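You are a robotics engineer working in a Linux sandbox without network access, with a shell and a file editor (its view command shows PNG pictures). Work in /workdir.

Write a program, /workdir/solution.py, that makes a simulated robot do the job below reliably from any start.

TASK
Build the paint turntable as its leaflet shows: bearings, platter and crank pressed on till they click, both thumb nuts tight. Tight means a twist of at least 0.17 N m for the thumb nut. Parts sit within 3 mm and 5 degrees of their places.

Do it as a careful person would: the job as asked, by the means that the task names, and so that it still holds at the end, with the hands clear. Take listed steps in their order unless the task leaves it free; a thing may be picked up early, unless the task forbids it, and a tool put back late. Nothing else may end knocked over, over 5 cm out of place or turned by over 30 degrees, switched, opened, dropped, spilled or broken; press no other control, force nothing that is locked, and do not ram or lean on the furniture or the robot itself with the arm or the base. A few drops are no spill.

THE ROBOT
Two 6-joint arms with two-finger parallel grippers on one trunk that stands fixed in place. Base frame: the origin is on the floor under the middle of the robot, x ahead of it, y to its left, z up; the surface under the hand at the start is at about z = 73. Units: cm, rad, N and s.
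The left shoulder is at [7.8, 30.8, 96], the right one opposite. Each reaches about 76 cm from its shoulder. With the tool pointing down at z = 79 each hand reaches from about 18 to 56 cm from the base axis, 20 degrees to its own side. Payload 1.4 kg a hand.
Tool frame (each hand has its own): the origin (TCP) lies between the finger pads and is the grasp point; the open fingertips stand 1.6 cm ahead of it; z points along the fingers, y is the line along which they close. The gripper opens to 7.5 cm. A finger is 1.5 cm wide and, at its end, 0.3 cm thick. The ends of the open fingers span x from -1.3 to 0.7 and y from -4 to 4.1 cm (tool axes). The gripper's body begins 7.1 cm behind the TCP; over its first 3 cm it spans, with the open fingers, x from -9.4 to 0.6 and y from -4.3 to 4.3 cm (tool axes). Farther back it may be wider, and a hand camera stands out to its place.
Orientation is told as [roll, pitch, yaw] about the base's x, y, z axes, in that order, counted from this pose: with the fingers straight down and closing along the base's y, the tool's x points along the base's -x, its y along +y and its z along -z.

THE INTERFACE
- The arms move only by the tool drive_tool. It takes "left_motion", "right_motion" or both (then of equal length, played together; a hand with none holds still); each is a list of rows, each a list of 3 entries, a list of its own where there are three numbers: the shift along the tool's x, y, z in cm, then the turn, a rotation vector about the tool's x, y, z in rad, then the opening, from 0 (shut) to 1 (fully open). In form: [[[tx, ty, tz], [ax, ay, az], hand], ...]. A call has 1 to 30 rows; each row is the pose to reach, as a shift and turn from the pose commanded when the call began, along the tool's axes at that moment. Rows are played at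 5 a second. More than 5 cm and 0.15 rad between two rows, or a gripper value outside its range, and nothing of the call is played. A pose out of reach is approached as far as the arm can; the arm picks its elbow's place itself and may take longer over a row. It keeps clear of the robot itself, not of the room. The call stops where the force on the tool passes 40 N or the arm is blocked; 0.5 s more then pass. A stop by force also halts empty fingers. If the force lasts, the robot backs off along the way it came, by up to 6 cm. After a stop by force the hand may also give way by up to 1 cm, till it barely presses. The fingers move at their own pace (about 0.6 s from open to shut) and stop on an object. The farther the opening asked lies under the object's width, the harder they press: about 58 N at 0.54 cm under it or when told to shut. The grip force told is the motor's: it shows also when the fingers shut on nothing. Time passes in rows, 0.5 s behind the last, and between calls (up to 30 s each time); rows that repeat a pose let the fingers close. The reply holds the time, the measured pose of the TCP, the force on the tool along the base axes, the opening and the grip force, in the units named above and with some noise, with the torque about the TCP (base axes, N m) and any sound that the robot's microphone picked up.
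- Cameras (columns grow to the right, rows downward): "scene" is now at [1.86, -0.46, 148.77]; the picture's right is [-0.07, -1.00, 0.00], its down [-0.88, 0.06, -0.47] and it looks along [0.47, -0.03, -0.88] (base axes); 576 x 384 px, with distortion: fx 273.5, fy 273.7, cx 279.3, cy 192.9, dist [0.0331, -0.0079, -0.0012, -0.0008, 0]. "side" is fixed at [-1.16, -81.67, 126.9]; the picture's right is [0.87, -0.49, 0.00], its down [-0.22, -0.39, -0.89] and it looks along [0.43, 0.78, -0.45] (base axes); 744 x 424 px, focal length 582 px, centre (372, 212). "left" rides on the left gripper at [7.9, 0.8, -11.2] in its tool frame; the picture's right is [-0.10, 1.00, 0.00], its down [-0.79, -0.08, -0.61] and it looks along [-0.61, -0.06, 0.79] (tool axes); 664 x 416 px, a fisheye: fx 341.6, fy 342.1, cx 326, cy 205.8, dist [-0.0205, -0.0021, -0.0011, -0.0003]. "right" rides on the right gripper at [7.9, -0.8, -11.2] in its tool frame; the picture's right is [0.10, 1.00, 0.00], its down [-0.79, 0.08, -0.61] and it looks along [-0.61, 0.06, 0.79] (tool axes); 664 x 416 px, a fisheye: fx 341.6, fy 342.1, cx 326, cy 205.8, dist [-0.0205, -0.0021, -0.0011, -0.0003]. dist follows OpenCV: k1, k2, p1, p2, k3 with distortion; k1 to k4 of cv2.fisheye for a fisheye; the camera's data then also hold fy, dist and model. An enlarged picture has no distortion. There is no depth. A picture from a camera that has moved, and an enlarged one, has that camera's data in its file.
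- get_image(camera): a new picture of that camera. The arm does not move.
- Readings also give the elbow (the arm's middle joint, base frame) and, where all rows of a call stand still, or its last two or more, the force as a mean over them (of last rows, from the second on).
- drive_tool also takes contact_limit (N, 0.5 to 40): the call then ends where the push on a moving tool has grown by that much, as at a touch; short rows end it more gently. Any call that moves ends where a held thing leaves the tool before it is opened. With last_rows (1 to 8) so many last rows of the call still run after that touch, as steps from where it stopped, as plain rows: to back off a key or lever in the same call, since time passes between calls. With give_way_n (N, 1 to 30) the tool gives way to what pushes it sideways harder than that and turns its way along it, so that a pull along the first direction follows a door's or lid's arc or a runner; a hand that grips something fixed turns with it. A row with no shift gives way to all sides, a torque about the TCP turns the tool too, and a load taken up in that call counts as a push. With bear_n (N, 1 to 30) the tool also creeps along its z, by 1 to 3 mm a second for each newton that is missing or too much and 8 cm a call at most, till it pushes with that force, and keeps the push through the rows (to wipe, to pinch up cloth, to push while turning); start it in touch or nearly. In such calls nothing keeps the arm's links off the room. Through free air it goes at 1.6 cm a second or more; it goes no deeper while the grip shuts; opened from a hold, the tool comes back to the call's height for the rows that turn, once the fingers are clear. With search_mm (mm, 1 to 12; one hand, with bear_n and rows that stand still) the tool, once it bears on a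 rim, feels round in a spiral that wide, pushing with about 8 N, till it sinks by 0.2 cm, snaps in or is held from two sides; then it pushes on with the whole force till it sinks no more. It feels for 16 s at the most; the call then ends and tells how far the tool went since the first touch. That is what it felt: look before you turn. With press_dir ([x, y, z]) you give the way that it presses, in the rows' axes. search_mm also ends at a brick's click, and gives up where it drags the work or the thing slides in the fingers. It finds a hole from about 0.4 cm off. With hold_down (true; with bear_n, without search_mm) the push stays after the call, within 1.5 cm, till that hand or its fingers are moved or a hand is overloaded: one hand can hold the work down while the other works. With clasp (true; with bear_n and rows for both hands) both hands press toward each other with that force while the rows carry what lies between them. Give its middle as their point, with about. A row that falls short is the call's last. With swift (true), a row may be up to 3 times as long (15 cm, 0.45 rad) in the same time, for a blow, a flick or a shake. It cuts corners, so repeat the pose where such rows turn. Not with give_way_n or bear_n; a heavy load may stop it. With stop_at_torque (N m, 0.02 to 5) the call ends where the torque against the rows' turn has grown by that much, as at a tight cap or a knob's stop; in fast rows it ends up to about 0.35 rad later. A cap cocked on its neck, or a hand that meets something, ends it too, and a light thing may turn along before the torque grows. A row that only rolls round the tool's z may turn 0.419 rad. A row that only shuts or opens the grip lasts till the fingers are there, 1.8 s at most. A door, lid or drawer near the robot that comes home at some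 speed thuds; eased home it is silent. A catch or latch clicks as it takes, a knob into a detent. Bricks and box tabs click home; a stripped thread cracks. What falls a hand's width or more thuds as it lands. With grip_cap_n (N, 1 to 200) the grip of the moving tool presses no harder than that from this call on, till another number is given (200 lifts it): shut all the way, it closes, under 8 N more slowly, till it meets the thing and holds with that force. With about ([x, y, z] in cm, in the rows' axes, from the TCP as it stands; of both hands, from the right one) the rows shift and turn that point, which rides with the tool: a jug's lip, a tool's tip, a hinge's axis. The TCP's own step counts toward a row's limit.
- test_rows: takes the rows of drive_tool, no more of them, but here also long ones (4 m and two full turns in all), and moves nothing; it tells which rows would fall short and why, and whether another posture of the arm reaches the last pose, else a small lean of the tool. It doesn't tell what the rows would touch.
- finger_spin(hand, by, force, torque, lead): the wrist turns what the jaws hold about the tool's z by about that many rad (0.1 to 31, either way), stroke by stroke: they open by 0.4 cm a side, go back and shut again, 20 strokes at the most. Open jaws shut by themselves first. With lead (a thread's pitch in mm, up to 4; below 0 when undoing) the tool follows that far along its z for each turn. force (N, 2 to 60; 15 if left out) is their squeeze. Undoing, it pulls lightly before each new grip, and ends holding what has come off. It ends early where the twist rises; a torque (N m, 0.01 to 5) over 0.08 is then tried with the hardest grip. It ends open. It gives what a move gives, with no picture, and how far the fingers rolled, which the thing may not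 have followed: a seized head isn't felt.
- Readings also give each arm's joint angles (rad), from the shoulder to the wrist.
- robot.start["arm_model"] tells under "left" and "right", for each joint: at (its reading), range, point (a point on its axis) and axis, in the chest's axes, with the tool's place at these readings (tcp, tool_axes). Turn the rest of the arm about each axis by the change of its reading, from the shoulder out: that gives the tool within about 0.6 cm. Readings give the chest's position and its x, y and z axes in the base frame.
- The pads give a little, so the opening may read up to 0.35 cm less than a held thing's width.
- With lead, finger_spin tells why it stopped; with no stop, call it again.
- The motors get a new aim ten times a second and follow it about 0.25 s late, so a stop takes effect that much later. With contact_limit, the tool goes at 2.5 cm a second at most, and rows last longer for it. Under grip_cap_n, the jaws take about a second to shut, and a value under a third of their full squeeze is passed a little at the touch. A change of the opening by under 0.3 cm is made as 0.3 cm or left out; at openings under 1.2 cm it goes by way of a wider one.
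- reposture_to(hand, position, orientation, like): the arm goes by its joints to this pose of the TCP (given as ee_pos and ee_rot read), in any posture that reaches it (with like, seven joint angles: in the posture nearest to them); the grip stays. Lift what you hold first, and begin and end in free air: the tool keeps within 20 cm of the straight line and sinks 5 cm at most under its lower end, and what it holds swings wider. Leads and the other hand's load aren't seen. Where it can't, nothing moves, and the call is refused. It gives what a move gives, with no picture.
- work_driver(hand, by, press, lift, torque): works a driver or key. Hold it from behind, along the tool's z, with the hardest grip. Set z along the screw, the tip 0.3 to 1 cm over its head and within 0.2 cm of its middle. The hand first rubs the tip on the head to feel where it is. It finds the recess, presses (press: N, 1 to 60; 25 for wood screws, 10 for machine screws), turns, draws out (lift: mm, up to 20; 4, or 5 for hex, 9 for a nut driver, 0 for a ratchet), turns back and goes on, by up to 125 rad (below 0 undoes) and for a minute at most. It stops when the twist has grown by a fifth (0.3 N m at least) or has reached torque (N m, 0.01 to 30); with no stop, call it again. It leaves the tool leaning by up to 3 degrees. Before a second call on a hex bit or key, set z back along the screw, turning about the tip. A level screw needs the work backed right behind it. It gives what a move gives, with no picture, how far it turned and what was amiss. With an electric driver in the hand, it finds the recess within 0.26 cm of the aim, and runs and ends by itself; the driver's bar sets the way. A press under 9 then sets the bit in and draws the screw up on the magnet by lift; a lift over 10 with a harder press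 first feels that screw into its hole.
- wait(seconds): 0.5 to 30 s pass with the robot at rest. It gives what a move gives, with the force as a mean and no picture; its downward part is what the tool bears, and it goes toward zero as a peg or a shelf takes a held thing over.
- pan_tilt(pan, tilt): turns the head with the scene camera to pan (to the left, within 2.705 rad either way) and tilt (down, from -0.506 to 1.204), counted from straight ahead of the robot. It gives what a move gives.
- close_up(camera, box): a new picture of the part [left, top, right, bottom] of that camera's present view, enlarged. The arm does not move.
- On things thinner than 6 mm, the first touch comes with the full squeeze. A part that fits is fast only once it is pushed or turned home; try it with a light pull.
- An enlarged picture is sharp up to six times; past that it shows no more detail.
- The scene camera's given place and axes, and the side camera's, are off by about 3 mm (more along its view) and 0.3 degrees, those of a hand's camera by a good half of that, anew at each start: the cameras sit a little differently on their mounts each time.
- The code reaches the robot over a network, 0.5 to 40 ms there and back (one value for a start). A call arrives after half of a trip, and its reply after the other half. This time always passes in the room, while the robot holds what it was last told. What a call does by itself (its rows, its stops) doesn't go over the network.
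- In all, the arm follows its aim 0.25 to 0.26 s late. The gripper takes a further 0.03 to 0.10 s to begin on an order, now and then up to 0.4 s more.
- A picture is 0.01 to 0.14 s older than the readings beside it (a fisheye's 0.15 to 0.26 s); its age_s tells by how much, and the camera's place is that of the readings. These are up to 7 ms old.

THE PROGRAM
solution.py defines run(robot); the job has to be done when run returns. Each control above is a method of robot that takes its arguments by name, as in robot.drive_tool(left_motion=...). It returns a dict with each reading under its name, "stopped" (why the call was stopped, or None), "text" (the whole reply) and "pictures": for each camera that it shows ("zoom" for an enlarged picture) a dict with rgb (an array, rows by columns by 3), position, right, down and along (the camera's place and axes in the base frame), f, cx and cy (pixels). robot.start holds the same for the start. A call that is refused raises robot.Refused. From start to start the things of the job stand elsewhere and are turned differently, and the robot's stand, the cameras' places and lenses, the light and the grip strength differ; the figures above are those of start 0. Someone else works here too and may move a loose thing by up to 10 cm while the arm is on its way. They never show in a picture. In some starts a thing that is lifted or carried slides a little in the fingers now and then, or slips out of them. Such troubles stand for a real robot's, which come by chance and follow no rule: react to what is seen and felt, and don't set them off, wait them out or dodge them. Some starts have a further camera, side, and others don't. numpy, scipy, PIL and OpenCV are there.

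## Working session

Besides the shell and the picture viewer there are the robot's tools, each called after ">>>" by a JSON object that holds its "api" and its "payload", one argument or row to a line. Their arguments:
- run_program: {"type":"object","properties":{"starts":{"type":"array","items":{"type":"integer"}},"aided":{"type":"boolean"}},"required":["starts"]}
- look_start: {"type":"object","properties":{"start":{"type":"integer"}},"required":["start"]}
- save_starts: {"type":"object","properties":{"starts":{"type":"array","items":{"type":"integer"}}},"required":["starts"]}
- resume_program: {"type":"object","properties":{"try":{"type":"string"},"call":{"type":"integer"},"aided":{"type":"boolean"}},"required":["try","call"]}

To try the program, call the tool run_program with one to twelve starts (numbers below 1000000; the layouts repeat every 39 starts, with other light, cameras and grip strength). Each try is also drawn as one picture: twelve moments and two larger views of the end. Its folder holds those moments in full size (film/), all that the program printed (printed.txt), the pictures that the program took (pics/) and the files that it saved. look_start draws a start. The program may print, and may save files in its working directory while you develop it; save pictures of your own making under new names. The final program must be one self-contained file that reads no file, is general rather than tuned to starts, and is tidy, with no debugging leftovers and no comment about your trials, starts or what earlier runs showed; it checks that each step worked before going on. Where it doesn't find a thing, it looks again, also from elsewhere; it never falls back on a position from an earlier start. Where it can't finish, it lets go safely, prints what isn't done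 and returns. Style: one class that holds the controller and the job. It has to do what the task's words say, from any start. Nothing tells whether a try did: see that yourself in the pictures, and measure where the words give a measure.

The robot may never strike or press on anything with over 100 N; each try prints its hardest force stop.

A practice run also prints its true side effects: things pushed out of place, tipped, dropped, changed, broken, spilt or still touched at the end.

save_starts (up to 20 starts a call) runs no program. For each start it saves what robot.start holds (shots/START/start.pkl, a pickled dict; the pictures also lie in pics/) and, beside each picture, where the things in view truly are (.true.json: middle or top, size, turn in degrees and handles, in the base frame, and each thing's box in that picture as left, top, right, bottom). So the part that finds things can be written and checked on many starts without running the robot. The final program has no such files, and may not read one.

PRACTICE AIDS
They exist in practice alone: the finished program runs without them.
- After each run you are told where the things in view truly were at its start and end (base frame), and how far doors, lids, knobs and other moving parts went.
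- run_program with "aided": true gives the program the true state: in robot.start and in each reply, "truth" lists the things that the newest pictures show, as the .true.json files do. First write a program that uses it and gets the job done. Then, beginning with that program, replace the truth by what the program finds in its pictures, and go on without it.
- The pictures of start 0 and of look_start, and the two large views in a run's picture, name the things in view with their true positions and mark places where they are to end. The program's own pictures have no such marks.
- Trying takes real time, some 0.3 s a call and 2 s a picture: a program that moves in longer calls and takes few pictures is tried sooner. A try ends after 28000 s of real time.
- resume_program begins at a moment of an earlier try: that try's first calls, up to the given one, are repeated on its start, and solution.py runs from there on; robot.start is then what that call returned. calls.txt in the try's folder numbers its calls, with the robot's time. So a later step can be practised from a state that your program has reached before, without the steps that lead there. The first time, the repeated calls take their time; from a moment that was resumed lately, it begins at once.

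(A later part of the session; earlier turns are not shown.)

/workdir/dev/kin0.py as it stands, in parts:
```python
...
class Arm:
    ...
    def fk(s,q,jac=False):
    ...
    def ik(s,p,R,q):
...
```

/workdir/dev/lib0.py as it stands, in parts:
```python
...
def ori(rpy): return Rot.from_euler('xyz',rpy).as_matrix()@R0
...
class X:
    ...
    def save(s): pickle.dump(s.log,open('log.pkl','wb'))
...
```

>>> {"api": "run_program", "payload": {
  "starts": [12,28,31],
  "aided": true
}}

```text
start 12: the program ran to its end; ended at 158 s after 113 calls; force stops 0; side effects: none; picture: runs/006_start12/film.png
truly, at the start (base frame, cm): turntable base middle [36.6, -10.3, 75.8], turned -84.0 degrees; blue gear middle [52.0, -9.0, 76.0], turned -90.0 degrees; yellow gear middle [47.4, -27.5, 74.7], turned -9.0 degrees; green gear middle [37.5, -27.9, 75.3], turned 158.0 degrees; spacer sleeve middle [51.9, 18.3, 74.0], turned 34.0 degrees; spacer sleeve middle [59.4, 4.9, 74.0], turned -28.0 degrees; clear cover middle [26.9, -8.5, 74.6], turned -89.0 degrees; ball bearing middle [33.9, 11.6, 73.4], turned 151.0 degrees; ball bearing middle [21.7, 7.3, 73.4], turned -113.0 degrees; ball bearing middle [21.2, -2.5, 73.4], turned -124.0 degrees; thumb nut middle [28.0, 10.8, 73.7], turned 15.0 degrees; thumb nut middle [43.5, -17.4, 73.7], turned 87.0 degrees; white platter middle [46.8, 10.8, 74.0], turned 134.0 degrees; red crank middle [46.1, 2.3, 73.9], turned -174.0 degrees; blue pipe middle [31.5, -38.5, 78.1], turned 90.0 degrees; white pipe middle [36.5, -38.5, 78.1], turned 90.0 degrees
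truly, at the end (base frame, cm): turntable base middle [36.6, -10.3, 75.8], turned -84.0 degrees; blue gear middle [52.0, -9.0, 76.0], turned -90.0 degrees; yellow gear middle [47.4, -27.5, 74.7], turned -9.0 degrees; green gear middle [37.5, -27.9, 75.3], turned 158.0 degrees; spacer sleeve middle [51.9, 18.3, 74.0], turned 34.0 degrees; spacer sleeve middle [59.4, 4.9, 74.0], turned -28.0 degrees; clear cover middle [26.9, -8.5, 74.6], turned -89.0 degrees; ball bearing middle [33.9, 11.6, 73.4], turned 151.0 degrees; ball bearing middle [21.7, 7.3, 73.4], turned -113.0 degrees; ball bearing middle [21.2, -2.5, 73.4], turned -124.0 degrees; thumb nut middle [28.0, 10.8, 73.7], turned 15.0 degrees; thumb nut middle [43.5, -17.4, 73.7], turned 87.0 degrees; white platter middle [46.8, 10.8, 74.0], turned 134.0 degrees; red crank middle [46.1, 2.3, 73.9], turned -174.0 degrees; blue pipe middle [31.5, -38.5, 78.1], turned 90.0 degrees; white pipe middle [36.5, -38.5, 78.1], turned 90.0 degrees
 1.5
go left [31.34 -3.82 84.35] err [ 0.05  0.27 -0.73] [ 1.17  1.36 -0.46] F [5.9, -5.5, 0.4] None t 100.4 [] 2.0
shot left_06 1.2
go left [39.15 -4.62 88.83] err [-0.26 -0.18  0.63] [-0.49 -0.76  0.23] F [-6.6, 4.7, -2.6] None t 104.5 [] 2.1
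shot left_07 1.4
go left [ 29.39 -11.36  86.24] err [-0.06  0.32 -1.22] [ 1.44  1.26 -0.38] F [5.1, -8.8, -0.4] None t 108.0 [] 1.8
shot left_08 1.1
shot left_08f 1.4
go left [33.25 -5.11 85.19] err [-0.07 -0.23  0.68] [-0.79 -0.75 -0.76] F [-6.9, 8.4, -2.2] None t 110.5 [] 1.2
shot left_09 1.4
go left [ 30.43 -10.34  83.19] err [-0.05  0.26 -0.94] [0.92 1.71 0.57] F [3.8, -6.5, -2.1] None t 113.2 [] 1.4
shot left_10 1.2
go left [33.27 -6.   84.14] err [-0.03 -0.07  0.63] [-0.46 -1.01 -0.97] F [-6.4, 7.4, -1.0] None t 116.8 [] 1.8
shot left_11 1.3
go left [ 29.33 -10.54  85.01] err [ 0.08  0.32 -1.  ] [1.66 0.92 1.06] F [5.2, -6.7, -0.5] None t 120.5 [] 1.7
shot left_12 1.2
shot left_12f 1.2
go left [30.57 -6.5  87.44] err [ 0.11 -0.21 -0.79] [ 0.27  0.63 -0.48] F [4.0, -4.6, -1.5] None t 123.7 [] 1.3
shot left_13 1.3
go left [31.7  -7.23 82.75] err [-0.23  0.13  0.54] [-0.03 -0.12  0.55] F [-3.7, 3.1, 0.9] None t 127.2 [] 1.6
shot left_14 1.2
go left [33.45 -4.36 83.  ] err [-0.2  -0.09  0.38] [-0.12 -0.59  0.43] F [-5.1, 5.0, 0.3] None t 129.5 [] 1.1
shot left_15 1.2
go left [ 31.6  -12.44  83.83] err [0.02 0.01 0.78] [-1.31 -0.25 -0.59] F [-5.7, 11.5, 0.0] None t 132.6 [] 1.2
shot left_16 1.2
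shot left_16f 1.2
go left [ 27.67 -10.14  87.58] err [ 0.01  0.14 -0.79] [ 1.36  1.5  -0.42] F [3.5, -7.0, -0.4] None t 135.7 [] 1.2
shot left_17 1.1
go left [37.43 -4.39 85.4 ] err [-0.15 -0.19  0.66] [-0.65 -1.    0.35] F [-8.1, 8.6, -0.9] None t 138.9 [] 1.8
shot left_18 1.2
go left [33.73 -7.67 84.87] err [-0.1   0.28 -1.13] [ 0.97  1.47 -0.4 ] F [7.3, -7.1, -1.7] None t 143.2 [] 2.3
shot left_19 1.3
go left [28.11 -6.55 84.18] err [ 0.18  0.27 -0.75] [1.42 0.98 1.27] F [3.7, -6.2, -1.3] None t 147.5 [] 2.3
shot left_20 1.2
shot left_20f 1.3
go left [ 31.5  -10.74  86.89] err [-0.27 -0.07  0.69] [-1.02 -0.08 -0.9 ] F [-5.3, 8.5, -2.1] None t 150.0 [] 1.1
shot left_21 1.1
go left [34.67 -8.08 83.3 ] err [-0.51 -0.11 -0.96] [0.84 1.74 0.01] F [4.5, -7.1, -1.2] None t 152.0 [] 1.0
shot left_22 1.3
go left [38.36 -4.22 89.22] err [-0.19  0.01  0.17] [-0.26 -0.5   0.58] F [-5.2, 5.6, -2.3] None t 154.3 [] 1.2
shot left_23 1.4
go left [30 30 95] err [ 0.68 -0.38 -0.37] [-0.69 -0.52  0.4 ] F [5.1, 0.5, 0.8] None t 158.2 [] 1.9

start 28: the program crashed; ended at 0 s after 2 calls; force stops 0; side effects: none; picture: runs/006_start28/film.png
truly, at the start (base frame, cm): turntable base middle [38.5, -9.3, 75.8], turned -90.0 degrees; blue gear middle [50.1, 9.2, 75.3], turned 155.0 degrees; yellow gear middle [40.6, 12.2, 74.7], turned 26.0 degrees; green gear middle [38.6, -33.9, 75.3], turned -140.0 degrees; spacer sleeve middle [30.3, 15.5, 74.0], turned 124.0 degrees; spacer sleeve middle [22.5, -3.3, 74.0], turned 41.0 degrees; clear cover middle [27.0, -9.3, 74.6], turned -90.0 degrees; ball bearing middle [45.4, -1.2, 73.4], turned 160.0 degrees; ball bearing middle [31.7, -20.2, 73.4], turned 168.0 degrees; ball bearing middle [31.1, 8.7, 73.4],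 turned -122.0 degrees; thumb nut middle [32.8, -28.2, 73.7], turned -85.0 degrees; thumb nut middle [52.8, -29.2, 73.7], turned 110.0 degrees; white platter middle [24.1, 8.3, 74.0], turned 165.0 degrees; red crank middle [56.6, -7.2, 73.9], turned 63.0 degrees; blue pipe middle [31.5, -38.5, 78.1], turned 90.0 degrees; white pipe middle [36.5, -38.5, 78.1], turned 90.0 degrees
truly, at the end (base frame, cm): turntable base middle [38.5, -9.3, 75.8], turned -90.0 degrees; blue gear middle [50.1, 9.2, 75.3], turned 155.0 degrees; yellow gear middle [40.6, 12.2, 74.7], turned 26.0 degrees; green gear middle [38.6, -33.9, 75.3], turned -140.0 degrees; spacer sleeve middle [30.3, 15.5, 74.0], turned 124.0 degrees; spacer sleeve middle [22.5, -3.3, 74.0], turned 41.0 degrees; clear cover middle [27.0, -9.3, 74.6], turned -90.0 degrees; ball bearing middle [45.4, -1.2, 73.4], turned 160.0 degrees; ball bearing middle [31.7, -20.2, 73.4], turned 168.0 degrees; ball bearing middle [31.1, 8.7, 73.4], turned -122.0 degrees; thumb nut middle [32.8, -28.2, 73.7], turned -85.0 degrees; thumb nut middle [52.8, -29.2, 73.7], turned 110.0 degrees; white platter middle [24.1, 8.3, 74.0], turned 165.0 degrees; red crank middle [56.6, -7.2, 73.9], turned 63.0 degrees; blue pipe middle [31.5, -38.5, 78.1], turned 90.0 degrees; white pipe middle [36.5, -38.5, 78.1], turned 90.0 degrees
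shot scene_base 1.0
Traceback (most recent call last):
  File "solution.py", line 82, in run
    x.go(o,[28,-y0*1.4,98],tool(0))
    ~~~~^^^^^^^^^^^^^^^^^^^^^^^^^^^
  File "solution.py", line 22, in go
    s.last=s.r.drive_tool(**{h+'_motion':rows},**kw)
           ~~~~~~~~~~~~~~^^^^^^^^^^^^^^^^^^^^^^^^^^^
Refused: 1.0013333333333334 is not a number from 0 to 1

start 31: the program ran to its end; ended at 150 s after 113 calls; force stops 0; side effects: none; picture: runs/006_start31/film.png
truly, at the start (base frame, cm): turntable base middle [48.5, -4.3, 75.8], turned -90.0 degrees; blue gear middle [63.7, -28.6, 75.3], turned -76.0 degrees; yellow gear middle [58.0, -20.7, 74.7], turned 98.0 degrees; green gear middle [43.3, -21.8, 75.3], turned 71.0 degrees; spacer sleeve middle [49.4, 15.2, 74.0], turned -123.0 degrees; spacer sleeve middle [31.0, 10.1, 74.0], turned 71.0 degrees; clear cover middle [37.0, -4.3, 74.6], turned -90.0 degrees; ball bearing middle [35.8, 11.9, 73.4], turned -44.0 degrees; ball bearing middle [54.6, 0.9, 73.4], turned -165.0 degrees; ball bearing middle [41.6, 15.9, 73.4], turned 136.0 degrees; thumb nut middle [52.2, 10.6, 73.7], turned -104.0 degrees; thumb nut middle [56.5, -6.6, 73.7], turned -94.0 degrees; white platter middle [60.2, 16.8, 74.0], turned 172.0 degrees; red crank middle [42.8, -2.4, 73.9], turned 106.0 degrees; blue pipe middle [41.5, -33.5, 78.1], turned 90.0 degrees; white pipe middle [46.5, -33.5, 78.1], turned 90.0 degrees
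truly, at the end (base frame, cm): turntable base middle [48.5, -4.3, 75.8], turned -90.0 degrees; blue gear middle [63.7, -28.6, 75.3], turned -76.0 degrees; yellow gear middle [58.0, -20.7, 74.7], turned 98.0 degrees; green gear middle [43.3, -21.8, 75.3], turned 71.0 degrees; spacer sleeve middle [49.4, 15.2, 74.0], turned -123.0 degrees; spacer sleeve middle [31.0, 10.1, 74.0], turned 71.0 degrees; clear cover middle [37.0, -4.3, 74.6], turned -90.0 degrees; ball bearing middle [35.8, 11.9, 73.4], turned -44.0 degrees; ball bearing middle [54.6, 0.9, 73.4], turned -165.0 degrees; ball bearing middle [41.6, 15.9, 73.4], turned 136.0 degrees; thumb nut middle [52.2, 10.6, 73.7], turned -104.0 degrees; thumb nut middle [56.5, -6.6, 73.7], turned -94.0 degrees; white platter middle [60.2, 16.8, 74.0], turned 172.0 degrees; red crank middle [42.8, -2.4, 73.9], turned 106.0 degrees; blue valve middle [38.2, -50.6, 76.2], turned -145.0 degrees; blue pipe middle [41.5, -33.5, 78.1], turned 90.0 degrees
[] 1.0
shot left_05 1.2
go left [42.33 -4.34 83.19] err [0.06 0.02 0.5 ] [ 0.04  0.24 -0.48] F [3.1, -1.1, 0.7] None t 93.6 [] 1.1
shot left_06 1.4
go left [45.17 -0.   84.14] err [ 0.17 -0.12  0.77] [-0.27 -1.62 -0.78] F [-8.3, 5.2, -0.1] None t 97.3 [] 1.6
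shot left_07 1.3
go left [41.23 -4.54 85.01] err [-0.09  0.27 -1.14] [1.15 1.51 0.86] F [7.7, -7.7, 0.4] None t 100.9 [] 2.0
shot left_08 1.1
shot left_08f 1.3
go left [45.35  1.64 83.  ] err [-0.25  0.25 -0.99] [1.47 1.23 0.82] F [7.7, -5.4, -1.4] None t 103.8 [] 1.4
shot left_09 1.4
go left [42.94  2.22 85.28] err [-0.42  0.4  -1.67] [ 0.86  1.62 -0.54] F [0.0, 0.2, -4.6] None t 106.5 [] 1.4
shot left_10 1.2
go left [39.57 -4.14 87.58] err [-0.11  0.1   0.44] [-1.06  0.01 -0.71] F [-4.4, 8.2, -2.2] None t 109.3 [] 1.6
shot left_11 1.4
go left [40.01 -0.55 84.18] err [-0.2   0.08 -0.82] [1.27 1.19 0.69] F [4.5, -5.4, -0.5] None t 112.2 [] 1.6
shot left_12 1.2
shot left_12f 1.4
go left [43.4  -4.74 86.89] err [-0.1 -0.1  0.6] [-1.21 -0.37 -0.74] F [-9.4, 9.4, -1.8] None t 114.7 [] 1.2
shot left_13 1.1
go left [46.57 -2.08 83.3 ] err [-0.46  0.05 -1.2 ] [0.52 2.01 0.38] F [7.8, -7.2, -1.1] None t 116.7 [] 1.0
shot left_14 1.3
go left [39.64 -2.35 84.12] err [0.22 0.32 0.43] [ 0.13 -1.01 -0.44] F [-7.2, 6.8, -1.4] None t 119.8 [] 1.6
shot left_15 1.3
go left [44.53  1.03 84.84] err [-0.06 -0.18  0.58] [-0.3  -0.87  0.49] F [-11.4, 7.5, -1.7] None t 123.1 [] 1.6
shot left_16 1.3
shot left_16f 1.2
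go left [45.41 -2.89 83.19] err [-0.03  0.62 -1.11] [1.38 1.35 1.13] F [9.1, -7.0, -0.2] None t 125.8 [] 1.1
shot left_17 1.2
go left [45.72  1.59 84.27] err [-0.5  -0.22 -0.97] [ 0.9   1.78 -1.15] F [7.1, -5.0, -0.2] None t 128.7 [] 1.2
shot left_18 1.3
go left [41.52 -5.12 85.44] err [0.36 0.4  0.63] [-0.22 -1.18  0.07] F [-10.0, 10.4, -1.4] None t 131.7 [] 1.5
shot left_19 1.4
go left [40.17 -5.96 86.83] err [ 0.05  0.43 -1.04] [1.47 0.98 1.23] F [7.7, -7.9, 0.3] None t 134.8 [] 1.6
shot left_20 1.2
shot left_20f 1.3
go left [47.11 -0.97 84.85] err [-0.19 -0.4   0.85] [-1.3  -0.28  0.14] F [-10.2, 8.3, -1.7] None t 139.5 [] 2.3
shot left_21 1.5
go left [45.82  2.15 83.51] err [-0.55 -0.11 -1.06] [ 0.52  1.95 -1.13] F [7.9, -6.2, -1.6] None t 144.3 [] 2.1
shot left_22 1.2
go left [ 4.141e+01 -7.000e-02  8.405e+01] err [ 0.04  0.44 -1.01] [1.36 1.03 1.25] F [7.0, -4.5, -0.5] None t 146.6 [] 1.1
shot left_23 1.1
go left [30 30 95] err [ 0.41 -0.47 -0.65] [-0.8  -0.29  0.28] F [2.4, 0.6, -0.4] None t 150.3 [] 1.8
```

```bash
cd /workdir; ls -la --time-style=full-iso runs/*/printed.txt
```

```text
-rw-r--r-- 1 agent agent 5725 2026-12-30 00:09:50.093905373 +0000 runs/001_start0/printed.txt
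-rw-r--r-- 1 agent agent 6580 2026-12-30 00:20:08.237927966 +0000 runs/004_start0/printed.txt
-rw-r--r-- 1 agent agent 6235 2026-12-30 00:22:59.569934228 +0000 runs/005_start12/printed.txt
-rw-r--r-- 1 agent agent 6900 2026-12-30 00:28:07.357945477 +0000 runs/006_start12/printed.txt
-rw-r--r-- 1 agent agent  774 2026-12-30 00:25:37.609940004 +0000 runs/006_start28/printed.txt
-rw-r--r-- 1 agent agent 6834 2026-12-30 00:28:02.269945291 +0000 runs/006_start31/printed.txt
```

```bash
cd /workdir
cat > dev/vis0.py <<'EOF'
import numpy as np, cv2
from scipy.spatial.transform import Rotation as Rot
def pose(R=None,p=(0,0,0)):
    T=np.eye(4); T[:3,3]=p
    if R is not None: T[:3,:3]=R
    return T
def rv(w): return cv2.Rodrigues(np.asarray(w,float))[0]
def vr(R): return Rot.from_matrix(R).as_rotvec()
inv=np.linalg.inv
def ap(T,P): return P@T[:3,:3].T+T[:3,3]
def campose(pic):
    return pose(Rot.from_matrix(np.array([pic['right'],pic['down'],pic['along']]).T).as_matrix(),pic['position'])
def px(pic,v):
    v=np.atleast_2d(v)
    if pic.get('model')=='fisheye':
        r=np.hypot(v[:,0],v[:,1])+1e-9; th=np.arctan2(r,v[:,2]); d=pic['dist']
        td=th*(1+d[0]*th**2+d[1]*th**4+d[2]*th**6+d[3]*th**8)
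        return np.c_[pic['cx']+pic['f']*td*v[:,0]/r,pic['cy']+pic['fy']*td*v[:,1]/r]
    return np.c_[pic['cx']+pic['f']*v[:,0]/v[:,2],pic['cy']+pic['f']*v[:,1]/v[:,2]]
def line(a,b,n):
    a=np.array(a,float);b=np.array(b,float);t=(np.arange(n)+.5)/n
    return np.c_[a+np.outer(t,b-a),np.tile((b-a)/np.linalg.norm(b-a),(n,1))]
def ring(c,r,n):
    a=(np.arange(n)+.5)*2*np.pi/n
    return np.c_[np.c_[r*np.cos(a),r*np.sin(a),0*a]+c,-np.sin(a),np.cos(a),0*a]
def normals(pic,T,M):
    u=px(pic,ap(T,M[:,:3])); t=px(pic,ap(T,M[:,:3]+.01*M[:,3:6]))-u
    t/=np.linalg.norm(t,axis=1)[:,None]+1e-12
    return u,np.c_[t[:,1],-t[:,0]]
def samp(img,u):
    return cv2.remap(img,u[...,0].astype(np.float32),u[...,1].astype(np.float32),cv2.INTER_LINEAR,borderMode=cv2.BORDER_REPLICATE)
def search(img,u,n,R):
    s=np.arange(-R-1,R+1.01,.5)
    P=samp(img,u[:,None]+s[None,:,None]*n[:,None])
    g=np.linalg.norm(P[:,4:]-P[:,:-4],axis=2); s=s[2:-2]
    k=np.clip(np.argmax(g*np.exp(-.5*(s/R)**2),1),1,len(s)-2); i=np.arange(len(u))
    a,b,c=g[i,k-1],g[i,k],g[i,k+1]
    return s[k]+.5*np.clip(.5*(a-c)/np.minimum(a-2*b+c,-1e-6),-1,1),b
def refine(pic,img,T,model,Rs=(16,10,6,4,3,2,2)):
    H,W=img.shape[:2]
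    for R in Rs:
        M=model(T); u,n=normals(pic,T,M)
        ok=(u[:,0]>3)&(u[:,0]<W-4)&(u[:,1]>3)&(u[:,1]<H-4); M,u,n=M[ok],u[ok],n[ok]
        d,g=search(img,u,n,R); tgt=(u*n).sum(1)+d
        for it in range(4):
            r=tgt-(px(pic,ap(T,M[:,:3]))*n).sum(1)
            Jm=np.array([((px(pic,ap(T@pose(rv(e[3:]),e[:3]),M[:,:3]))*n).sum(1)-(tgt-r))/1e-4 for e in np.eye(6)*1e-4]).T
            w=np.minimum(g/20,1)/(1+(r/(.2*R))**2)
            dx=np.linalg.solve(Jm.T@(Jm*w[:,None])+np.diag([1,1,1,100,100,100]),Jm.T@(w*r))
            T=T@pose(rv(dx[3:]),dx[:3])
    return T,r,g,M
def coarse(pic,img,T,model,S=90):
    g=cv2.GaussianBlur(img,(0,0),3); gx=cv2.Sobel(g,-1,1,0)/8; gy=cv2.Sobel(g,-1,0,1)/8
    best=None
    for yaw in np.radians([-6,-3,0,3,6]):
      for sc in (.95,1,1.05):
        T1=T@pose(rv([0,0,yaw])); T1[:3,3]*=sc
        u,n=normals(pic,T1,model(T1)[::2])
        d=np.mgrid[-S:S+1:4,-S:S+1:4].reshape(2,-1).T
        U=u[None]+d[:,None]
        s=np.minimum(np.linalg.norm(samp(gx,U)*n[None,:,0,None]+samp(gy,U)*n[None,:,1,None],axis=2),5).mean(1)
        k=s.argmax()
        if best is None or s[k]>best[0]: best=(s[k],T1,d[k])
    s,T1,d=best
    a=T1[:3,3]/T1[2,3]; b=a+np.r_[d/pic['f'],0]
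    w=np.cross(a,b)/np.linalg.norm(a)/np.linalg.norm(b)
    return pose(rv(w))@T1
def draw(pic,T,M,im=None,col=(255,0,255),sc=1):
    if im is None: im=cv2.resize(pic['rgb'],None,fx=sc,fy=sc,interpolation=cv2.INTER_CUBIC)
    for u in px(pic,ap(T,M[:,:3])):
        if np.abs(u).max()<5000: cv2.circle(im,tuple(np.round(((u+.5)*sc-.5)*16).astype(int)),12,col,-1,cv2.LINE_AA,4)
    return im
EOF
cat > dev/c1.py <<'EOF'
import sys; sys.path.insert(0,'dev')
import pickle
from vis0 import *; from lib0 import ori,T as TT
from PIL import Image
np.set_printoptions(precision=2,suppress=True,linewidth=200)
L,W=11.25,3.0
rect=np.vstack([line([-L,-W,0],[L,-W,0],50),line([L,-W,0],[L,W,0],20),line([L,W,0],[-L,W,0],50),line([-L,W,0],[-L,-W,0],20)])
run=sys.argv[1]
log=pickle.load(open(f'runs/{run}/log.pkl','rb'))
B=TT(log[0]['start'],'turntable base')[0]
TB=pose(rv([0,0,np.radians(B['yaw'])]),B['centre'][:2]+[74.5])
ims=[];out=[]
for l in log[1:]:
    if l['name'].endswith('f'): continue
    pic=l['pic']; img=pic['rgb'].astype(np.float32); C=campose(pic)
    T=inv(C)@TB
    T=coarse(pic,img,T,lambda T:rect)
    T,r,g,M=refine(pic,cv2.GaussianBlur(img,(0,0),.8),T,lambda T:rect)
    Ct=TB@inv(T)
    l['T']=T; l['inl']=np.mean(np.abs(r)<.6); out.append(l)
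    if l['cam']=='scene': print('scene',(C@T)[:3,3],np.degrees(vr((C@T)[:3,:3])),l['inl']); continue
    h=l['cam']; E=pose(ori(l['read'][h+'_ee_rot']),l['read'][h+'_ee_pos']); Et=Ct@inv(C)@E
    print(l['name'],np.array(l['read'][h+'_joint angles'])[[0,1,3,4,5,6]],Et[:3,3]-E[:3,3],np.degrees(vr(Et[:3,:3]@E[:3,:3].T)),'%.2f'%l['inl'])
    ims.append(cv2.resize(draw(pic,T,M),None,fx=.3,fy=.3,interpolation=cv2.INTER_AREA))
pickle.dump((log[0]['start'],TB,out),open(f'dev/{run}.pkl','wb'))
Image.fromarray(np.vstack([np.hstack(ims[i:i+8]) for i in range(0,48,8)])).save('pics/m.png')
EOF
time python3 dev/c1.py 006_start12
```

```text
scene [36.62 -9.83 74.42] [  0.48   0.22 -84.26] 1.0
right_00 [0.73 0.44 1.8  0.78 1.58 0.22] [ 0.1  -1.43  0.01] [-3.31  1.78  0.82] 0.96
right_01 [0.85 0.17 2.16 0.7  2.02 1.31] [ 0.26 -1.8  -0.82] [-3.28  0.69  1.13] 0.86
right_02 [ 0.54  0.07  2.12  0.76  1.54 -0.2 ] [-0.05 -1.12  0.1 ] [-2.91  2.26  0.95] 0.90
right_03 [ 0.56  0.21  2.04  0.87  1.54 -0.75] [ 0.36 -1.21  0.23] [-2.32  2.01  0.88] 0.96
right_04 [0.71 0.25 1.93 0.8  1.6  0.18] [ 0.67 -2.15  1.63] [-3.66  6.44  1.12] 0.83
right_05 [0.44 0.35 1.91 0.72 1.6  0.13] [-0.3  -0.83  0.15] [-2.63  2.68  1.07] 0.98
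right_06 [0.59 0.12 2.27 0.52 1.6  0.12] [-0.08 -1.33 -0.14] [-3.08  2.26  0.59] 0.84
right_07 [0.55 0.7  1.48 1.04 1.57 0.17] [ 0.08 -0.91  0.33] [-2.42  1.73  1.47] 0.91
right_08 [ 0.7   0.7   1.44  1.08  1.57 -0.  ] [ 0.28 -1.28  0.27] [-2.74  1.52  1.02] 0.90
right_09 [ 0.68  0.53  1.8   0.8   1.57 -0.22] [ 0.98 -2.11  1.62] [-3.77  8.95  1.39] 0.76
right_10 [0.52 0.57 1.64 0.88 1.57 0.25] [-0.18 -0.86  0.23] [-2.58  2.16  1.38] 0.98
right_11 [0.71 0.47 1.88 0.64 1.6  0.23] [ 0.16 -2.52  0.87] [-3.61  5.46  0.94] 0.74
right_12 [ 0.6   0.06  2.23  0.58  1.53 -0.16] [-0.05 -1.28 -0.16] [-3.09  2.06  0.9 ] 0.95
right_13 [ 0.6  -0.24  2.53  0.3   1.55 -0.02] [-0.13 -1.25 -0.67] [-3.12  2.08  0.85] 0.97
right_14 [0.67 0.51 1.79 0.92 1.56 0.1 ] [ 0.84 -1.92  1.91] [-3.32  6.52  1.16] 0.76
right_15 [ 0.58 -0.14  2.62  0.11  1.52 -0.08] [-0.11 -1.28 -0.68] [-3.11  2.03  0.61] 0.89
right_16 [0.63 0.36 2.01 0.75 1.56 0.11] [ 0.11 -1.15  0.72] [-3.06  2.93  0.81] 0.82
right_17 [ 0.61  0.41  1.77  1.1   1.63 -0.4 ] [ 0.4  -0.92  0.54] [-2.52  1.98  1.25] 0.94
right_18 [0.63 0.68 1.5  1.09 1.55 0.23] [ 0.27 -1.21  0.41] [-2.84  1.69  1.2 ] 0.90
right_19 [ 0.82  0.46  1.82  1.    1.7  -0.84] [-1.08 -3.55 -4.51] [ -1.23 -17.13   0.45] 0.61
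right_20 [ 0.42  0.51  1.77  0.8   1.58 -0.15] [-0.13 -0.85  0.28] [-2.38  2.43  1.37] 0.86
right_21 [0.42 0.71 1.46 1.02 1.48 1.03] [ 0.05 -0.77  0.12] [-1.98  3.1   1.2 ] 0.89
right_22 [0.67 0.24 2.03 0.63 1.58 0.06] [ 0.82 -2.51  2.03] [-3.98  9.1   0.84] 0.79
right_23 [ 0.5   0.32  1.94  0.83  1.31 -1.42] [ 0.33 -0.96 -0.05] [-2.3   1.79  1.13] 0.89
left_00 [0.98 0.85 1.12 1.11 1.56 0.02] [1.96 2.9  0.54] [4.27 6.46 0.45] 0.79
left_01 [1.05 0.74 1.33 0.77 1.67 0.31] [1.65 4.43 1.52] [ 4.8  10.36  0.22] 0.77
left_02 [ 0.95  1.09  0.65  1.35  1.57 -0.04] [ 3.4   4.07 -0.27] [ 2.62 15.59 -0.31] 0.59
left_03 [0.82 1.15 0.59 1.4  1.55 1.36] [ 0.74  1.64 -0.46] [4.01 1.49 0.03] 0.96
left_04 [ 0.97  0.78  1.35  0.95  1.56 -0.09] [ 1.13  2.12 -0.59] [5.12 1.51 0.73] 0.91
left_05 [ 0.92  0.81  1.26  0.97  1.49 -0.82] [ 0.92  1.83 -0.62] [4.74 1.38 0.5 ] 0.83
left_06 [0.94 0.51 1.77 0.5  1.67 0.26] [ 0.95  1.63 -2.21] [ 6.95 -2.4   2.08] 0.67
left_07 [ 0.85  0.89  0.88  1.31  1.42 -1.23] [0.04 0.88 0.45] [ 7.24 -1.93 -0.44] 0.66
left_08 [1.05 0.89 1.04 1.04 1.57 0.04] [ 0.68  4.27 -2.17] [ 6.44 -2.94  0.72] 0.69
left_09 [0.89 0.95 0.91 1.27 1.57 0.24] [1.96 1.9  0.24] [ 4.19  7.6  -0.09] 0.79
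left_10 [1.04 0.57 1.79 0.22 1.67 0.18] [ 1.24  2.25 -1.65] [5.31 1.29 0.92] 0.98
left_11 [0.83 0.88 1.1  1.16 1.54 1.06] [ 0.72  1.72 -0.5 ] [4.6  1.52 0.05] 0.96
left_12 [1.04 0.74 1.35 0.77 1.59 0.07] [ 0.91  4.24 -2.46] [ 6.26 -3.5   1.34] 0.69
left_13 [1.05 0.55 1.58 0.72 1.95 0.88] [ 1.42  2.42 -2.53] [ 5.42 -2.78  0.44] 0.84
left_14 [ 0.94  0.54  1.77  0.35  1.44 -0.25] [ 0.87  1.96 -1.29] [5.04 1.3  0.72] 0.95
left_15 [ 0.83  0.53  1.77  0.45  1.2  -0.74] [ 0.73  1.77 -1.13] [4.8  1.9  0.73] 0.85
left_16 [1.02 0.99 0.87 1.09 1.59 0.16] [ 0.7   4.01 -2.04] [ 5.89 -4.11  0.85] 0.76
left_17 [1.15 0.61 1.47 0.78 1.97 0.9 ] [0.73 3.59 0.7 ] [5.2  4.75 0.14] 0.76
left_18 [ 0.85  1.02  0.77  1.3   1.57 -0.16] [ 0.6   1.73 -0.47] [4.39 0.69 0.52] 0.81
left_19 [0.85 0.91 1.08 1.18 1.61 1.41] [ 0.78  2.03 -0.73] [4.75 2.23 0.29] 0.97
left_20 [1.03 0.41 2.   0.17 1.61 0.06] [ 1.47  3.18 -3.03] [ 6.13 -3.15  1.74] 0.71
left_21 [1.02 0.77 1.16 0.93 1.66 0.36] [2.75 3.69 1.46] [ 4.28 11.73 -0.  ] 0.77
left_22 [0.95 0.69 1.54 0.5  1.69 0.29] [ 0.61  3.34 -1.98] [ 5.85 -2.15  0.96] 0.75
left_23 [ 0.81  0.68  1.25  0.89  1.52 -0.15] [ 0.54  1.67 -0.96] [4.34 1.48 0.64] 0.94
real	0m13.631s
user	0m12.323s
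sys	0m1.797s
```

View /workdir/pics/m.png

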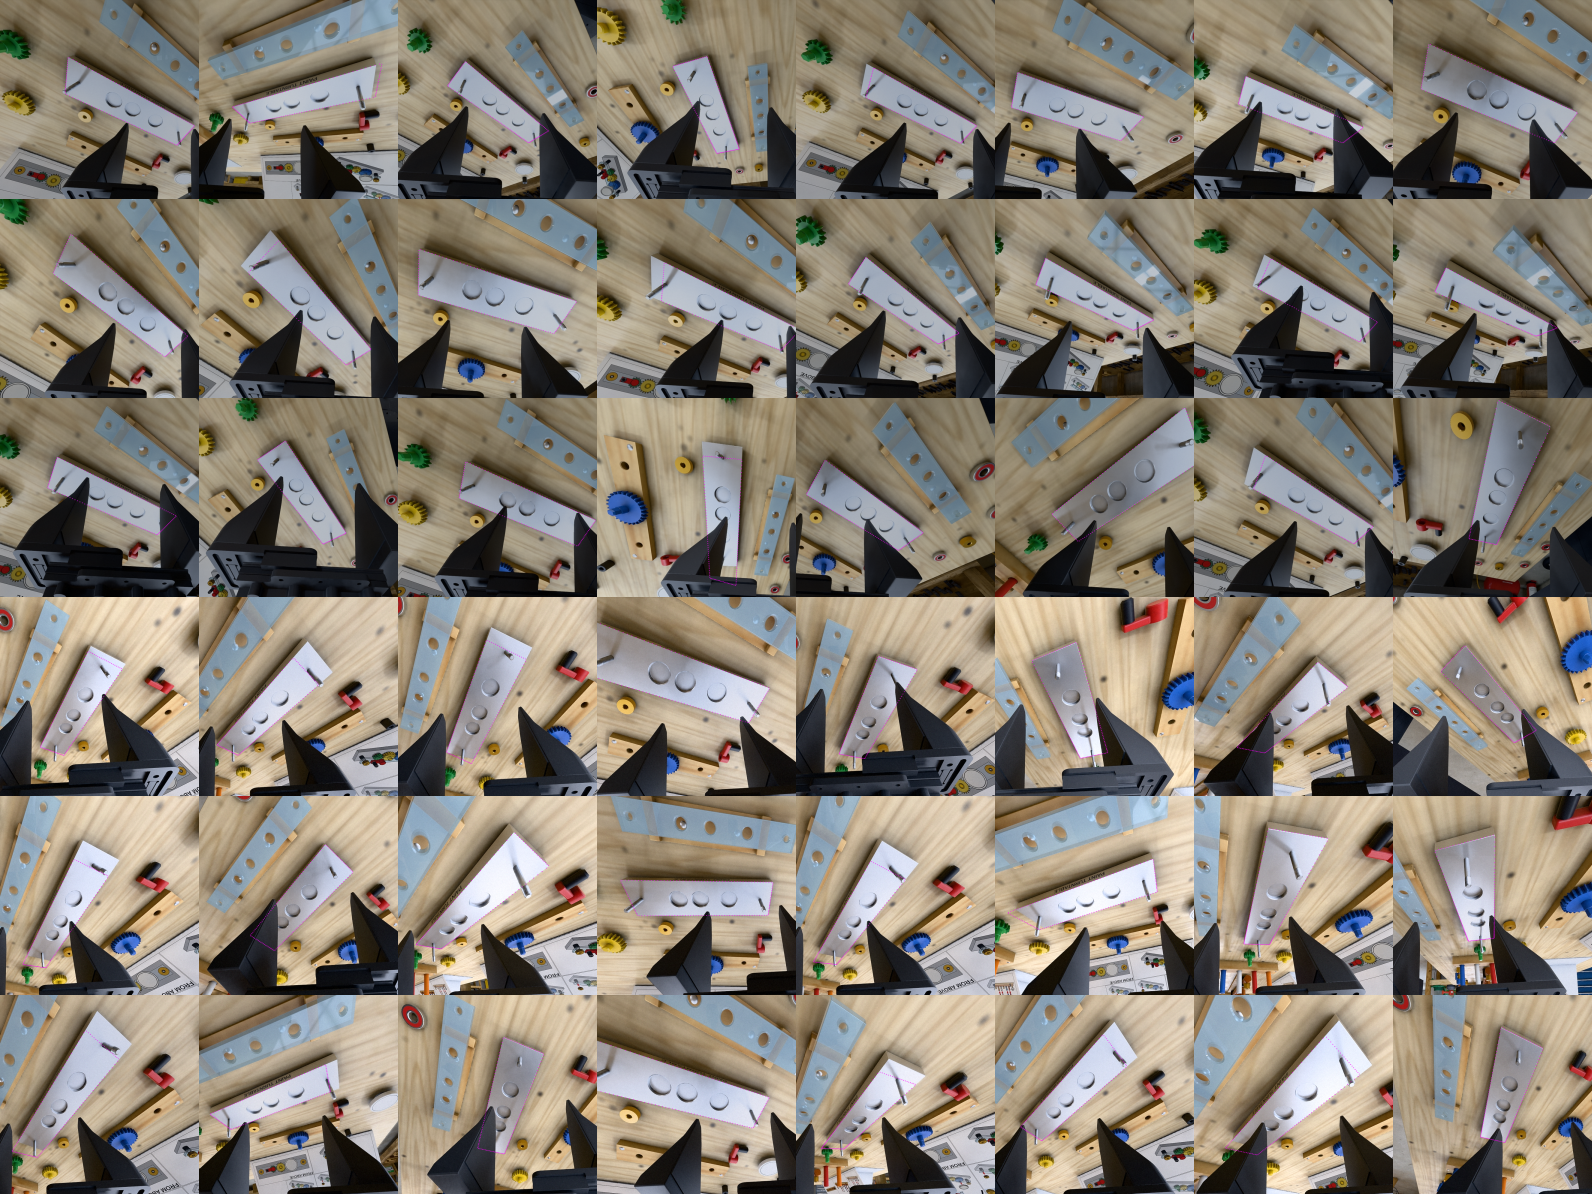

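```bash
cd /workdir && python3 dev/c1.py 006_start31 > /dev/null; cat > dev/c2.py <<'EOF'
import sys; sys.path.insert(0,'dev')
import pickle
from vis0 import *; from lib0 import ori; from kin0 import Arm,J
from scipy.optimize import least_squares
from PIL import Image
np.set_printoptions(precision=2,suppress=True,linewidth=200)
L,W=11.25,3.0
rect=np.vstack([line([-L,-W,0],[L,-W,0],50),line([L,-W,0],[L,W,0],20),line([L,W,0],[-L,W,0],50),line([-L,W,0],[-L,-W,0],20)])
run=sys.argv[1]
st,TB,out=pickle.load(open(f'dev/{run}.pkl','rb'))
for h in('right','left'):
    arm=Arm(st['arm_model'][h],np.array(st['chest position']))
    D=[l for l in out if l['cam']==h]
    X=inv(pose(ori(st[h+'_ee_rot']),st[h+'_ee_pos']))@campose(st['pictures'][h])
    for l in D:
        E=campose(l['pic'])@inv(X); l['q']=arm.ik(E[:3,3],E[:3,:3],np.array(l['read'][h+'_joint angles'])[J])
        l['qc']=arm.ik(*l['cmd'],l['q'])
    def cam(x,l):
        p,R=arm.fk(l['q']+x[:6]); return pose(R,p)@X@pose(rv(x[6:9]),x[9:12])
    def res1(x,l):
        d=TB@inv(l['T']); c=cam(x,l); e=inv(c@inv(X))@d@inv(X); Rw=(c@inv(X))[:3,:3]
        return np.r_[Rw@e[:3,3],np.degrees(Rw@vr(e[:3,:3]))]
    for rep in range(3):
        G=[l for l in D if l['inl']>.85]
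        x=least_squares(lambda x:np.r_[np.concatenate([res1(x,l)*[1,1,1,.4,.4,.4] for l in G]),x[:6]*1,x[6:9]*30,x[9:]*.5],np.zeros(12),loss='soft_l1',f_scale=.1).x
        for l in D:
            pic=l['pic']; img=pic['rgb'].astype(np.float32); T=inv(cam(x,l))@TB
            dark=cv2.dilate((img.max(2)<70).astype(np.uint8),np.ones((9,9),np.uint8)).astype(np.float32)
            def model(T): return rect[samp(dark,px(pic,ap(T,rect[:,:3]))[None])[0]<.1]
            T,r,g,M=refine(pic,cv2.GaussianBlur(img,(0,0),.8),T,model,Rs=(10,8,6,4,3,2,2))
            l['T']=T; l['inl']=np.mean(np.abs(r)<.6)
    print(h,np.degrees(x[:6]),np.degrees(x[6:9]),x[9:])
    for l in D: print(l['name'],res1(x,l),'%.2f'%l['inl'],np.degrees(l['qc']-l['q']))
pickle.dump((st,TB,out),open(f'dev/{run}.pkl','wb'))
EOF
python3 dev/c2.py 006_start12; python3 dev/c2.py 006_start31 | grep -E '^(left|right) '
```

```text
right [-0.63  1.35 -1.64  3.23  1.19 -1.69] [ 0.31 -0.02  0.02] [-0.22  0.05 -0.17]
right_00 [ 0.02 -0.09 -0.04 -0.2   0.17 -0.12] 0.99 [ 0.21  1.1  -0.65 -0.46  0.62 -0.76]
right_01 [ 0.21 -0.17 -0.41 -0.07  0.03  0.23] 0.98 [ 0.38 -0.98  0.6   0.61  1.05  0.61]
right_02 [-0.03  0.12 -0.07 -0.07  0.33  0.07] 0.98 [-0.28  1.12 -1.13  0.78 -0.53 -0.59]
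right_03 [ 0.16 -0.15 -0.07  0.51 -0.06 -0.16] 0.99 [ 0.68  0.96 -1.14  0.77  0.67 -0.51]
right_04 [-0.05 -0.13 -0.13 -0.15  0.21  0.07] 1.00 [ 0.38  1.11 -1.26 -0.5   0.6   0.82]
right_05 [-0.05  0.45  0.08 -0.02  0.21  0.18] 1.00 [-0.05  1.13 -1.23 -0.47 -0.35 -0.22]
right_06 [-0.02 -0.11 -0.24  0.01  0.28 -0.13] 1.00 [ 0.53 -1.33  0.75 -0.46  0.   -0.34]
right_07 [ 0.14  0.58  0.18 -0.43 -0.85  0.11] 0.99 [-0.36  1.06 -0.64  0.35 -0.78  0.62]
right_08 [ 0.1   0.1   0.05 -0.   -0.67 -0.2 ] 0.96 [ 0.3   0.24 -1.21  0.67  0.24 -0.63]
right_09 [-0.04  0.04  0.04 -0.23  0.18  0.08] 0.99 [-0.34 -1.55  0.91 -0.78 -0.25 -0.67]
right_10 [ 0.03  0.5   0.16  0.03 -0.08  0.35] 0.99 [-0.38  1.1  -1.02  0.59  0.4   0.73]
right_11 [-0.06 -0.14 -0.12 -0.13  0.24 -0.06] 0.96 [ 0.27 -1.52  0.8  -0.61  0.64 -0.47]
right_12 [-0.09 -0.06 -0.25  0.01  0.34  0.18] 1.00 [-0.08 -0.75  0.66 -0.51 -0.7  -0.4 ]
right_13 [-0.16 -0.05 -0.57  0.28  0.47  0.64] 0.98 [ 0.16 -0.79  0.79 -0.91  0.93  0.67]
right_14 [ 0.26 -0.03  0.05 -0.08 -0.38 -0.13] 0.99 [ 0.25  0.84 -0.82  0.48 -0.06  0.54]
right_15 [-0.82  0.65  0.79 -4.95 -1.2   0.33] 0.49 [-0.2  -0.78  0.42 -0.58 -0.37 -0.41]
right_16 [ 0.13 -0.04  0.03  0.09 -0.17 -0.12] 1.00 [ 0.62  1.09 -1.33  0.86  0.59  0.79]
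right_17 [ 0.17  0.2   0.06  0.24 -0.38  0.04] 0.97 [-0.2   1.2  -1.01  0.8   0.65 -0.5 ]
right_18 [ 0.21  0.21  0.14 -0.55 -0.79 -0.18] 0.97 [ 0.56  1.06 -0.89 -0.36 -0.53  0.92]
right_19 [ 0.05 -0.41 -0.22  0.43 -1.31 -0.29] 0.97 [ 0.6  -1.37  0.82 -0.73  0.56 -0.47]
right_20 [ 0.04  0.43  0.19  0.05 -0.08  0.37] 0.98 [-0.34  1.07 -1.08 -0.41 -0.85  0.69]
right_21 [-0.36  1.16 -0.28 -3.39 -3.7   2.45] 0.54 [ 0.14  1.14 -0.87  0.55 -0.9   0.45]
right_22 [-0.1  -0.16 -0.21 -0.04  0.36 -0.09] 0.97 [ 0.46 -1.12  0.57 -0.5   0.42 -0.64]
right_23 [ 0.2   0.01  0.03 -0.11  0.51  0.15] 0.97 [-0.08  0.86 -0.76  0.41 -0.47 -0.46]
left [-1.97  2.47 -2.12  4.28  1.7  -1.74] [ 0.25 -0.11 -0.05] [-0.11  0.07  0.02]
left_00 [ 0.31 -0.21  0.22 -0.08 -0.4   0.42] 0.96 [ 0.02  1.37 -0.97  0.65  0.59 -0.85]
left_01 [ 0.01  0.12 -0.07  0.25  0.29 -0.08] 0.98 [ 0.31 -1.64  0.76 -0.63  0.67  0.56]
left_02 [ 0.   -0.39  0.12  0.52 -0.04  0.12] 0.95 [-0.29  0.74  0.01  0.33 -0.34 -0.69]
left_03 [ 0.09 -0.85  0.72 -0.24 -0.66 -0.13] 0.98 [-0.35 -1.47  0.62  1.01 -0.39  0.71]
left_04 [ 0.28  0.03  0.07  0.2  -0.02  0.48] 0.98 [ 0.35 -1.71  0.86 -0.61  0.04 -0.81]
left_05 [ 0.05  0.15  0.17 -1.19 -0.41  0.51] 0.87 [-0.55  1.11 -0.55  0.59 -0.32 -0.86]
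left_06 [ 0.02  0.02 -0.36  0.19 -0.56  0.02] 0.95 [ 0.49 -1.6   1.15 -1.08  0.72  0.68]
left_07 [-1.28 -0.78  1.85  3.41 -5.83 -1.06] 0.75 [-0.58  1.22 -0.72  0.47 -0.09 -0.79]
left_08 [ 0.07  0.07 -0.    0.56  0.34 -0.06] 0.99 [ 0.23 -2.02  0.88 -0.56  0.51  0.57]
left_09 [-0.47 -0.62 -0.47  0.79 -4.67  0.09] 1.00 [-0.33  1.12 -0.25  0.34 -0.02  0.45]
left_10 [-0.01  0.28 -0.26 -0.19  0.54 -0.3 ] 0.98 [ 0.43 -1.6   1.06 -1.13  0.7  -0.75]
left_11 [-0.32 -0.31 -0.42  0.77 -4.54 -0.1 ] 0.78 [-0.25  1.36 -0.96  0.61 -0.51  0.66]
left_12 [ 0.09  0.13 -0.08  0.23  0.17  0.27] 0.98 [ 0.23 -1.99  1.34 -1.16 -0.29 -0.84]
left_13 [-0.02  0.11 -0.17 -0.18 -0.06 -0.23] 0.99 [ 0.19 -1.34  0.46  0.64  0.55  0.61]
left_14 [-0.16 -0.03 -0.01 -0.09  0.33 -0.33] 0.95 [-0.29  0.95 -0.09 -0.59 -0.43 -0.83]
left_15 [-0.09 -0.24  0.11  0.12  0.69 -0.2 ] 0.99 [-0.61  0.86 -0.39  0.41 -0.62 -1.02]
left_16 [ 0.23 -0.2   0.25  0.09 -0.02  0.04] 0.99 [ 0.15  1.99 -1.96  1.36  0.55  0.56]
left_17 [-0.02  0.29 -0.22  0.01 -0.01 -0.37] 0.98 [ 0.43 -1.67  1.26 -1.17  0.93  0.63]
left_18 [ 1.1  -0.09  0.21  0.67  4.63  0.49] 0.79 [-0.36  1.59 -1.39  1.08 -0.3  -0.76]
left_19 [ 0.03 -0.23  0.28  0.41  0.13  0.18] 0.99 [ 0.33 -1.79  0.51 -0.41  0.46  0.66]
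left_20 [ 0.19 -0.35 -0.56  0.39 -0.19  0.28] 0.95 [ 0.28 -1.67  1.28 -1.27 -0.44 -0.91]
left_21 [-0.05 -0.16  0.09 -0.06 -0.16 -0.24] 0.99 [-0.16  1.37 -0.87  0.55  0.58  0.49]
left_22 [-0.22 -0.19  0.03 -0.1   0.52 -0.28] 0.97 [-0.28 -1.81  1.25 -1.15  0.73 -0.65]
left_23 [ 0.14  0.71 -1.06 -4.73  0.09 -0.78] 0.88 [-0.24  0.84 -0.98  0.71 -0.37 -0.73]
right [ 1.11 -0.59  1.32 -1.44  2.69  0.31] [-0.04 -0.17 -0.12] [-0.    0.17  0.28]
left [ 1.33 -0.98  1.87 -3.11  1.81 -2.6 ] [0.28 0.18 0.13] [-0.02 -0.06  0.26]
```

```bash
cd /workdir && cat > dev/c3.py <<'EOF'
import sys; sys.path.insert(0,'dev')
import pickle
from vis0 import *; from lib0 import ori; from kin0 import Arm,J
from scipy.optimize import least_squares
np.set_printoptions(precision=2,suppress=True,linewidth=200)
for run in sys.argv[1:]:
  st,TB,out=pickle.load(open(f'dev/{run}.pkl','rb'))
  for h in('right','left'):
    arm=Arm(st['arm_model'][h],np.array(st['chest position']))
    D=[l for l in out if l['cam']==h and l['inl']>.93]
    X=inv(pose(ori(st[h+'_ee_rot']),st[h+'_ee_pos']))@campose(st['pictures'][h])
    qp=np.array(st[h+'_joint angles'])[J]
    for l in [l for l in out if l['cam']==h]:
        p,R,Jm=arm.fk(l['q'],True); l['dq']=l['q']-qp; qp=l['q']
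        pc=p+R@[-4.4,0,-14]
        g=(Jm[2]+np.cross(Jm[3:].T,pc-p)[:,2]); l['g']=g/30
    def cam(x,l):
        p,R=arm.fk(l['q']+x[:6]+x[12:18]*l['g']+x[18:24]*np.sign(l['dq'])); return pose(R,p)@X@pose(rv(x[6:9]),x[9:12])
    def res1(x,l):
        d=TB@inv(l['T']); c=cam(x,l); e=inv(c@inv(X))@d@inv(X); Rw=(c@inv(X))[:3,:3]
        return np.r_[Rw@e[:3,3],np.degrees(Rw@vr(e[:3,:3]))]
    for wg,wb in((1000,1000),(1,1000),(1000,1),(1,1)):
        x=least_squares(lambda x:np.r_[np.concatenate([res1(x,l)*[1,1,1,.4,.4,.4] for l in D]),x[:6]*1,x[6:9]*30,x[9:12]*.5,x[12:18]*wg,x[18:]*wb],np.zeros(24),loss='soft_l1',f_scale=.05).x
        r=np.array([res1(x,l) for l in D])
        print(run,h,'off',np.degrees(x[:6]),'g',np.degrees(x[12:18]),'b',np.degrees(x[18:]),'mad',1.48*np.median(np.abs(r),0))
EOF
python3 dev/c3.py 006_start12 006_start31
```

```text
006_start12 right off [-0.58  1.35 -1.55  3.26  1.2  -1.61] g [-0.  0. -0. -0. -0. -0.] b [-0. -0.  0. -0. -0. -0.] mad [0.13 0.16 0.18 0.16 0.41 0.19]
006_start12 right off [-0.61  2.17 -3.13  3.71  1.26 -1.64] g [ 0.    0.83 -1.45 -3.63 -1.6  -0.01] b [-0. -0.  0. -0. -0. -0.] mad [0.07 0.16 0.12 0.24 0.24 0.19]
006_start12 right off [-0.55  1.54 -2.12  3.73  1.36 -1.64] g [-0.  0. -0. -0. -0. -0.] b [-0.2  -0.14  0.13 -0.07 -0.08 -0.06] mad [0.09 0.11 0.11 0.23 0.24 0.13]
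006_start12 right off [-0.62  2.43 -3.58  3.97  1.36 -1.71] g [-0.    0.83 -1.54 -1.36 -0.16 -0.01] b [-0.2  -0.03  0.15 -0.05 -0.08 -0.06] mad [0.09 0.14 0.06 0.31 0.23 0.12]
006_start12 left off [-1.85  2.48 -1.94  4.21  1.77 -1.59] g [-0.  0. -0. -0.  0. -0.] b [-0. -0.  0. -0.  0. -0.] mad [0.1  0.23 0.29 0.26 0.37 0.31]
006_start12 left off [-1.76  5.73 -7.38  4.36  1.75 -1.52] g [ 0.    2.1  -6.04  1.49  2.5  -0.01] b [-0. -0.  0. -0.  0. -0.] mad [0.09 0.26 0.17 0.34 0.38 0.3 ]
006_start12 left off [-1.79  2.84 -2.39  4.26  1.89 -1.48] g [-0.  0. -0. -0. -0. -0.] b [-0.19 -0.06  0.24  0.05 -0.03 -0.08] mad [0.06 0.15 0.17 0.3  0.28 0.25]
006_start12 left off [-1.78  5.36 -7.1   4.49  1.94 -1.44] g [-0.    1.65 -5.28  2.54 -0.23 -0.01] b [-0.19  0.06  0.28  0.05 -0.03 -0.07] mad [0.04 0.12 0.12 0.25 0.23 0.27]
006_start31 right off [ 1.1  -0.61  1.33 -1.43  2.68  0.27] g [-0. -0.  0. -0. -0. -0.] b [-0. -0.  0. -0. -0. -0.] mad [0.05 0.07 0.14 0.12 0.13 0.24]
006_start31 right off [ 1.14 -1.58  3.41 -1.29  2.74  0.32] g [ 0.   -0.61  2.66 -3.77 -2.29 -0.02] b [-0. -0.  0. -0. -0. -0.] mad [0.04 0.08 0.11 0.11 0.12 0.23]
006_start31 right off [ 1.13 -0.4   1.19 -1.48  2.81  0.34] g [-0. -0.  0.  0. -0. -0.] b [-0.11 -0.08 -0.06 -0.11 -0.1  -0.19] mad [0.07 0.1  0.13 0.12 0.12 0.14]
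006_start31 right off [ 1.16 -1.66  3.77 -1.37  2.86  0.38] g [-0.   -0.84  3.19 -3.06 -2.4  -0.02] b [-0.11 -0.11 -0.04 -0.09 -0.09 -0.18] mad [0.06 0.1  0.07 0.12 0.09 0.13]
006_start31 left off [ 1.33 -0.88  1.88 -3.22  1.81 -2.59] g [-0. -0. -0. -0. -0. -0.] b [-0.  0. -0. -0. -0. -0.] mad [0.14 0.08 0.07 0.37 0.26 0.2 ]
006_start31 left off [ 1.33 -2.6   1.51 -3.07  1.82 -2.58] g [-0.   -0.94 -0.31 -2.66 -6.54 -0.  ] b [-0. -0. -0. -0. -0. -0.] mad [0.13 0.09 0.03 0.3  0.18 0.21]
006_start31 left off [ 1.36 -0.75  1.64 -3.06  1.79 -2.57] g [-0. -0. -0. -0. -0. -0.] b [-0.12 -0.01 -0.08 -0.07 -0.1  -0.12] mad [0.06 0.09 0.06 0.37 0.2  0.11]
006_start31 left off [ 1.37 -2.72  2.2  -3.09  1.8  -2.56] g [-0.   -1.1   0.6  -2.77 -3.8  -0.01] b [-0.12 -0.08 -0.11 -0.04 -0.07 -0.12] mad [0.06 0.09 0.07 0.27 0.18 0.11]
```

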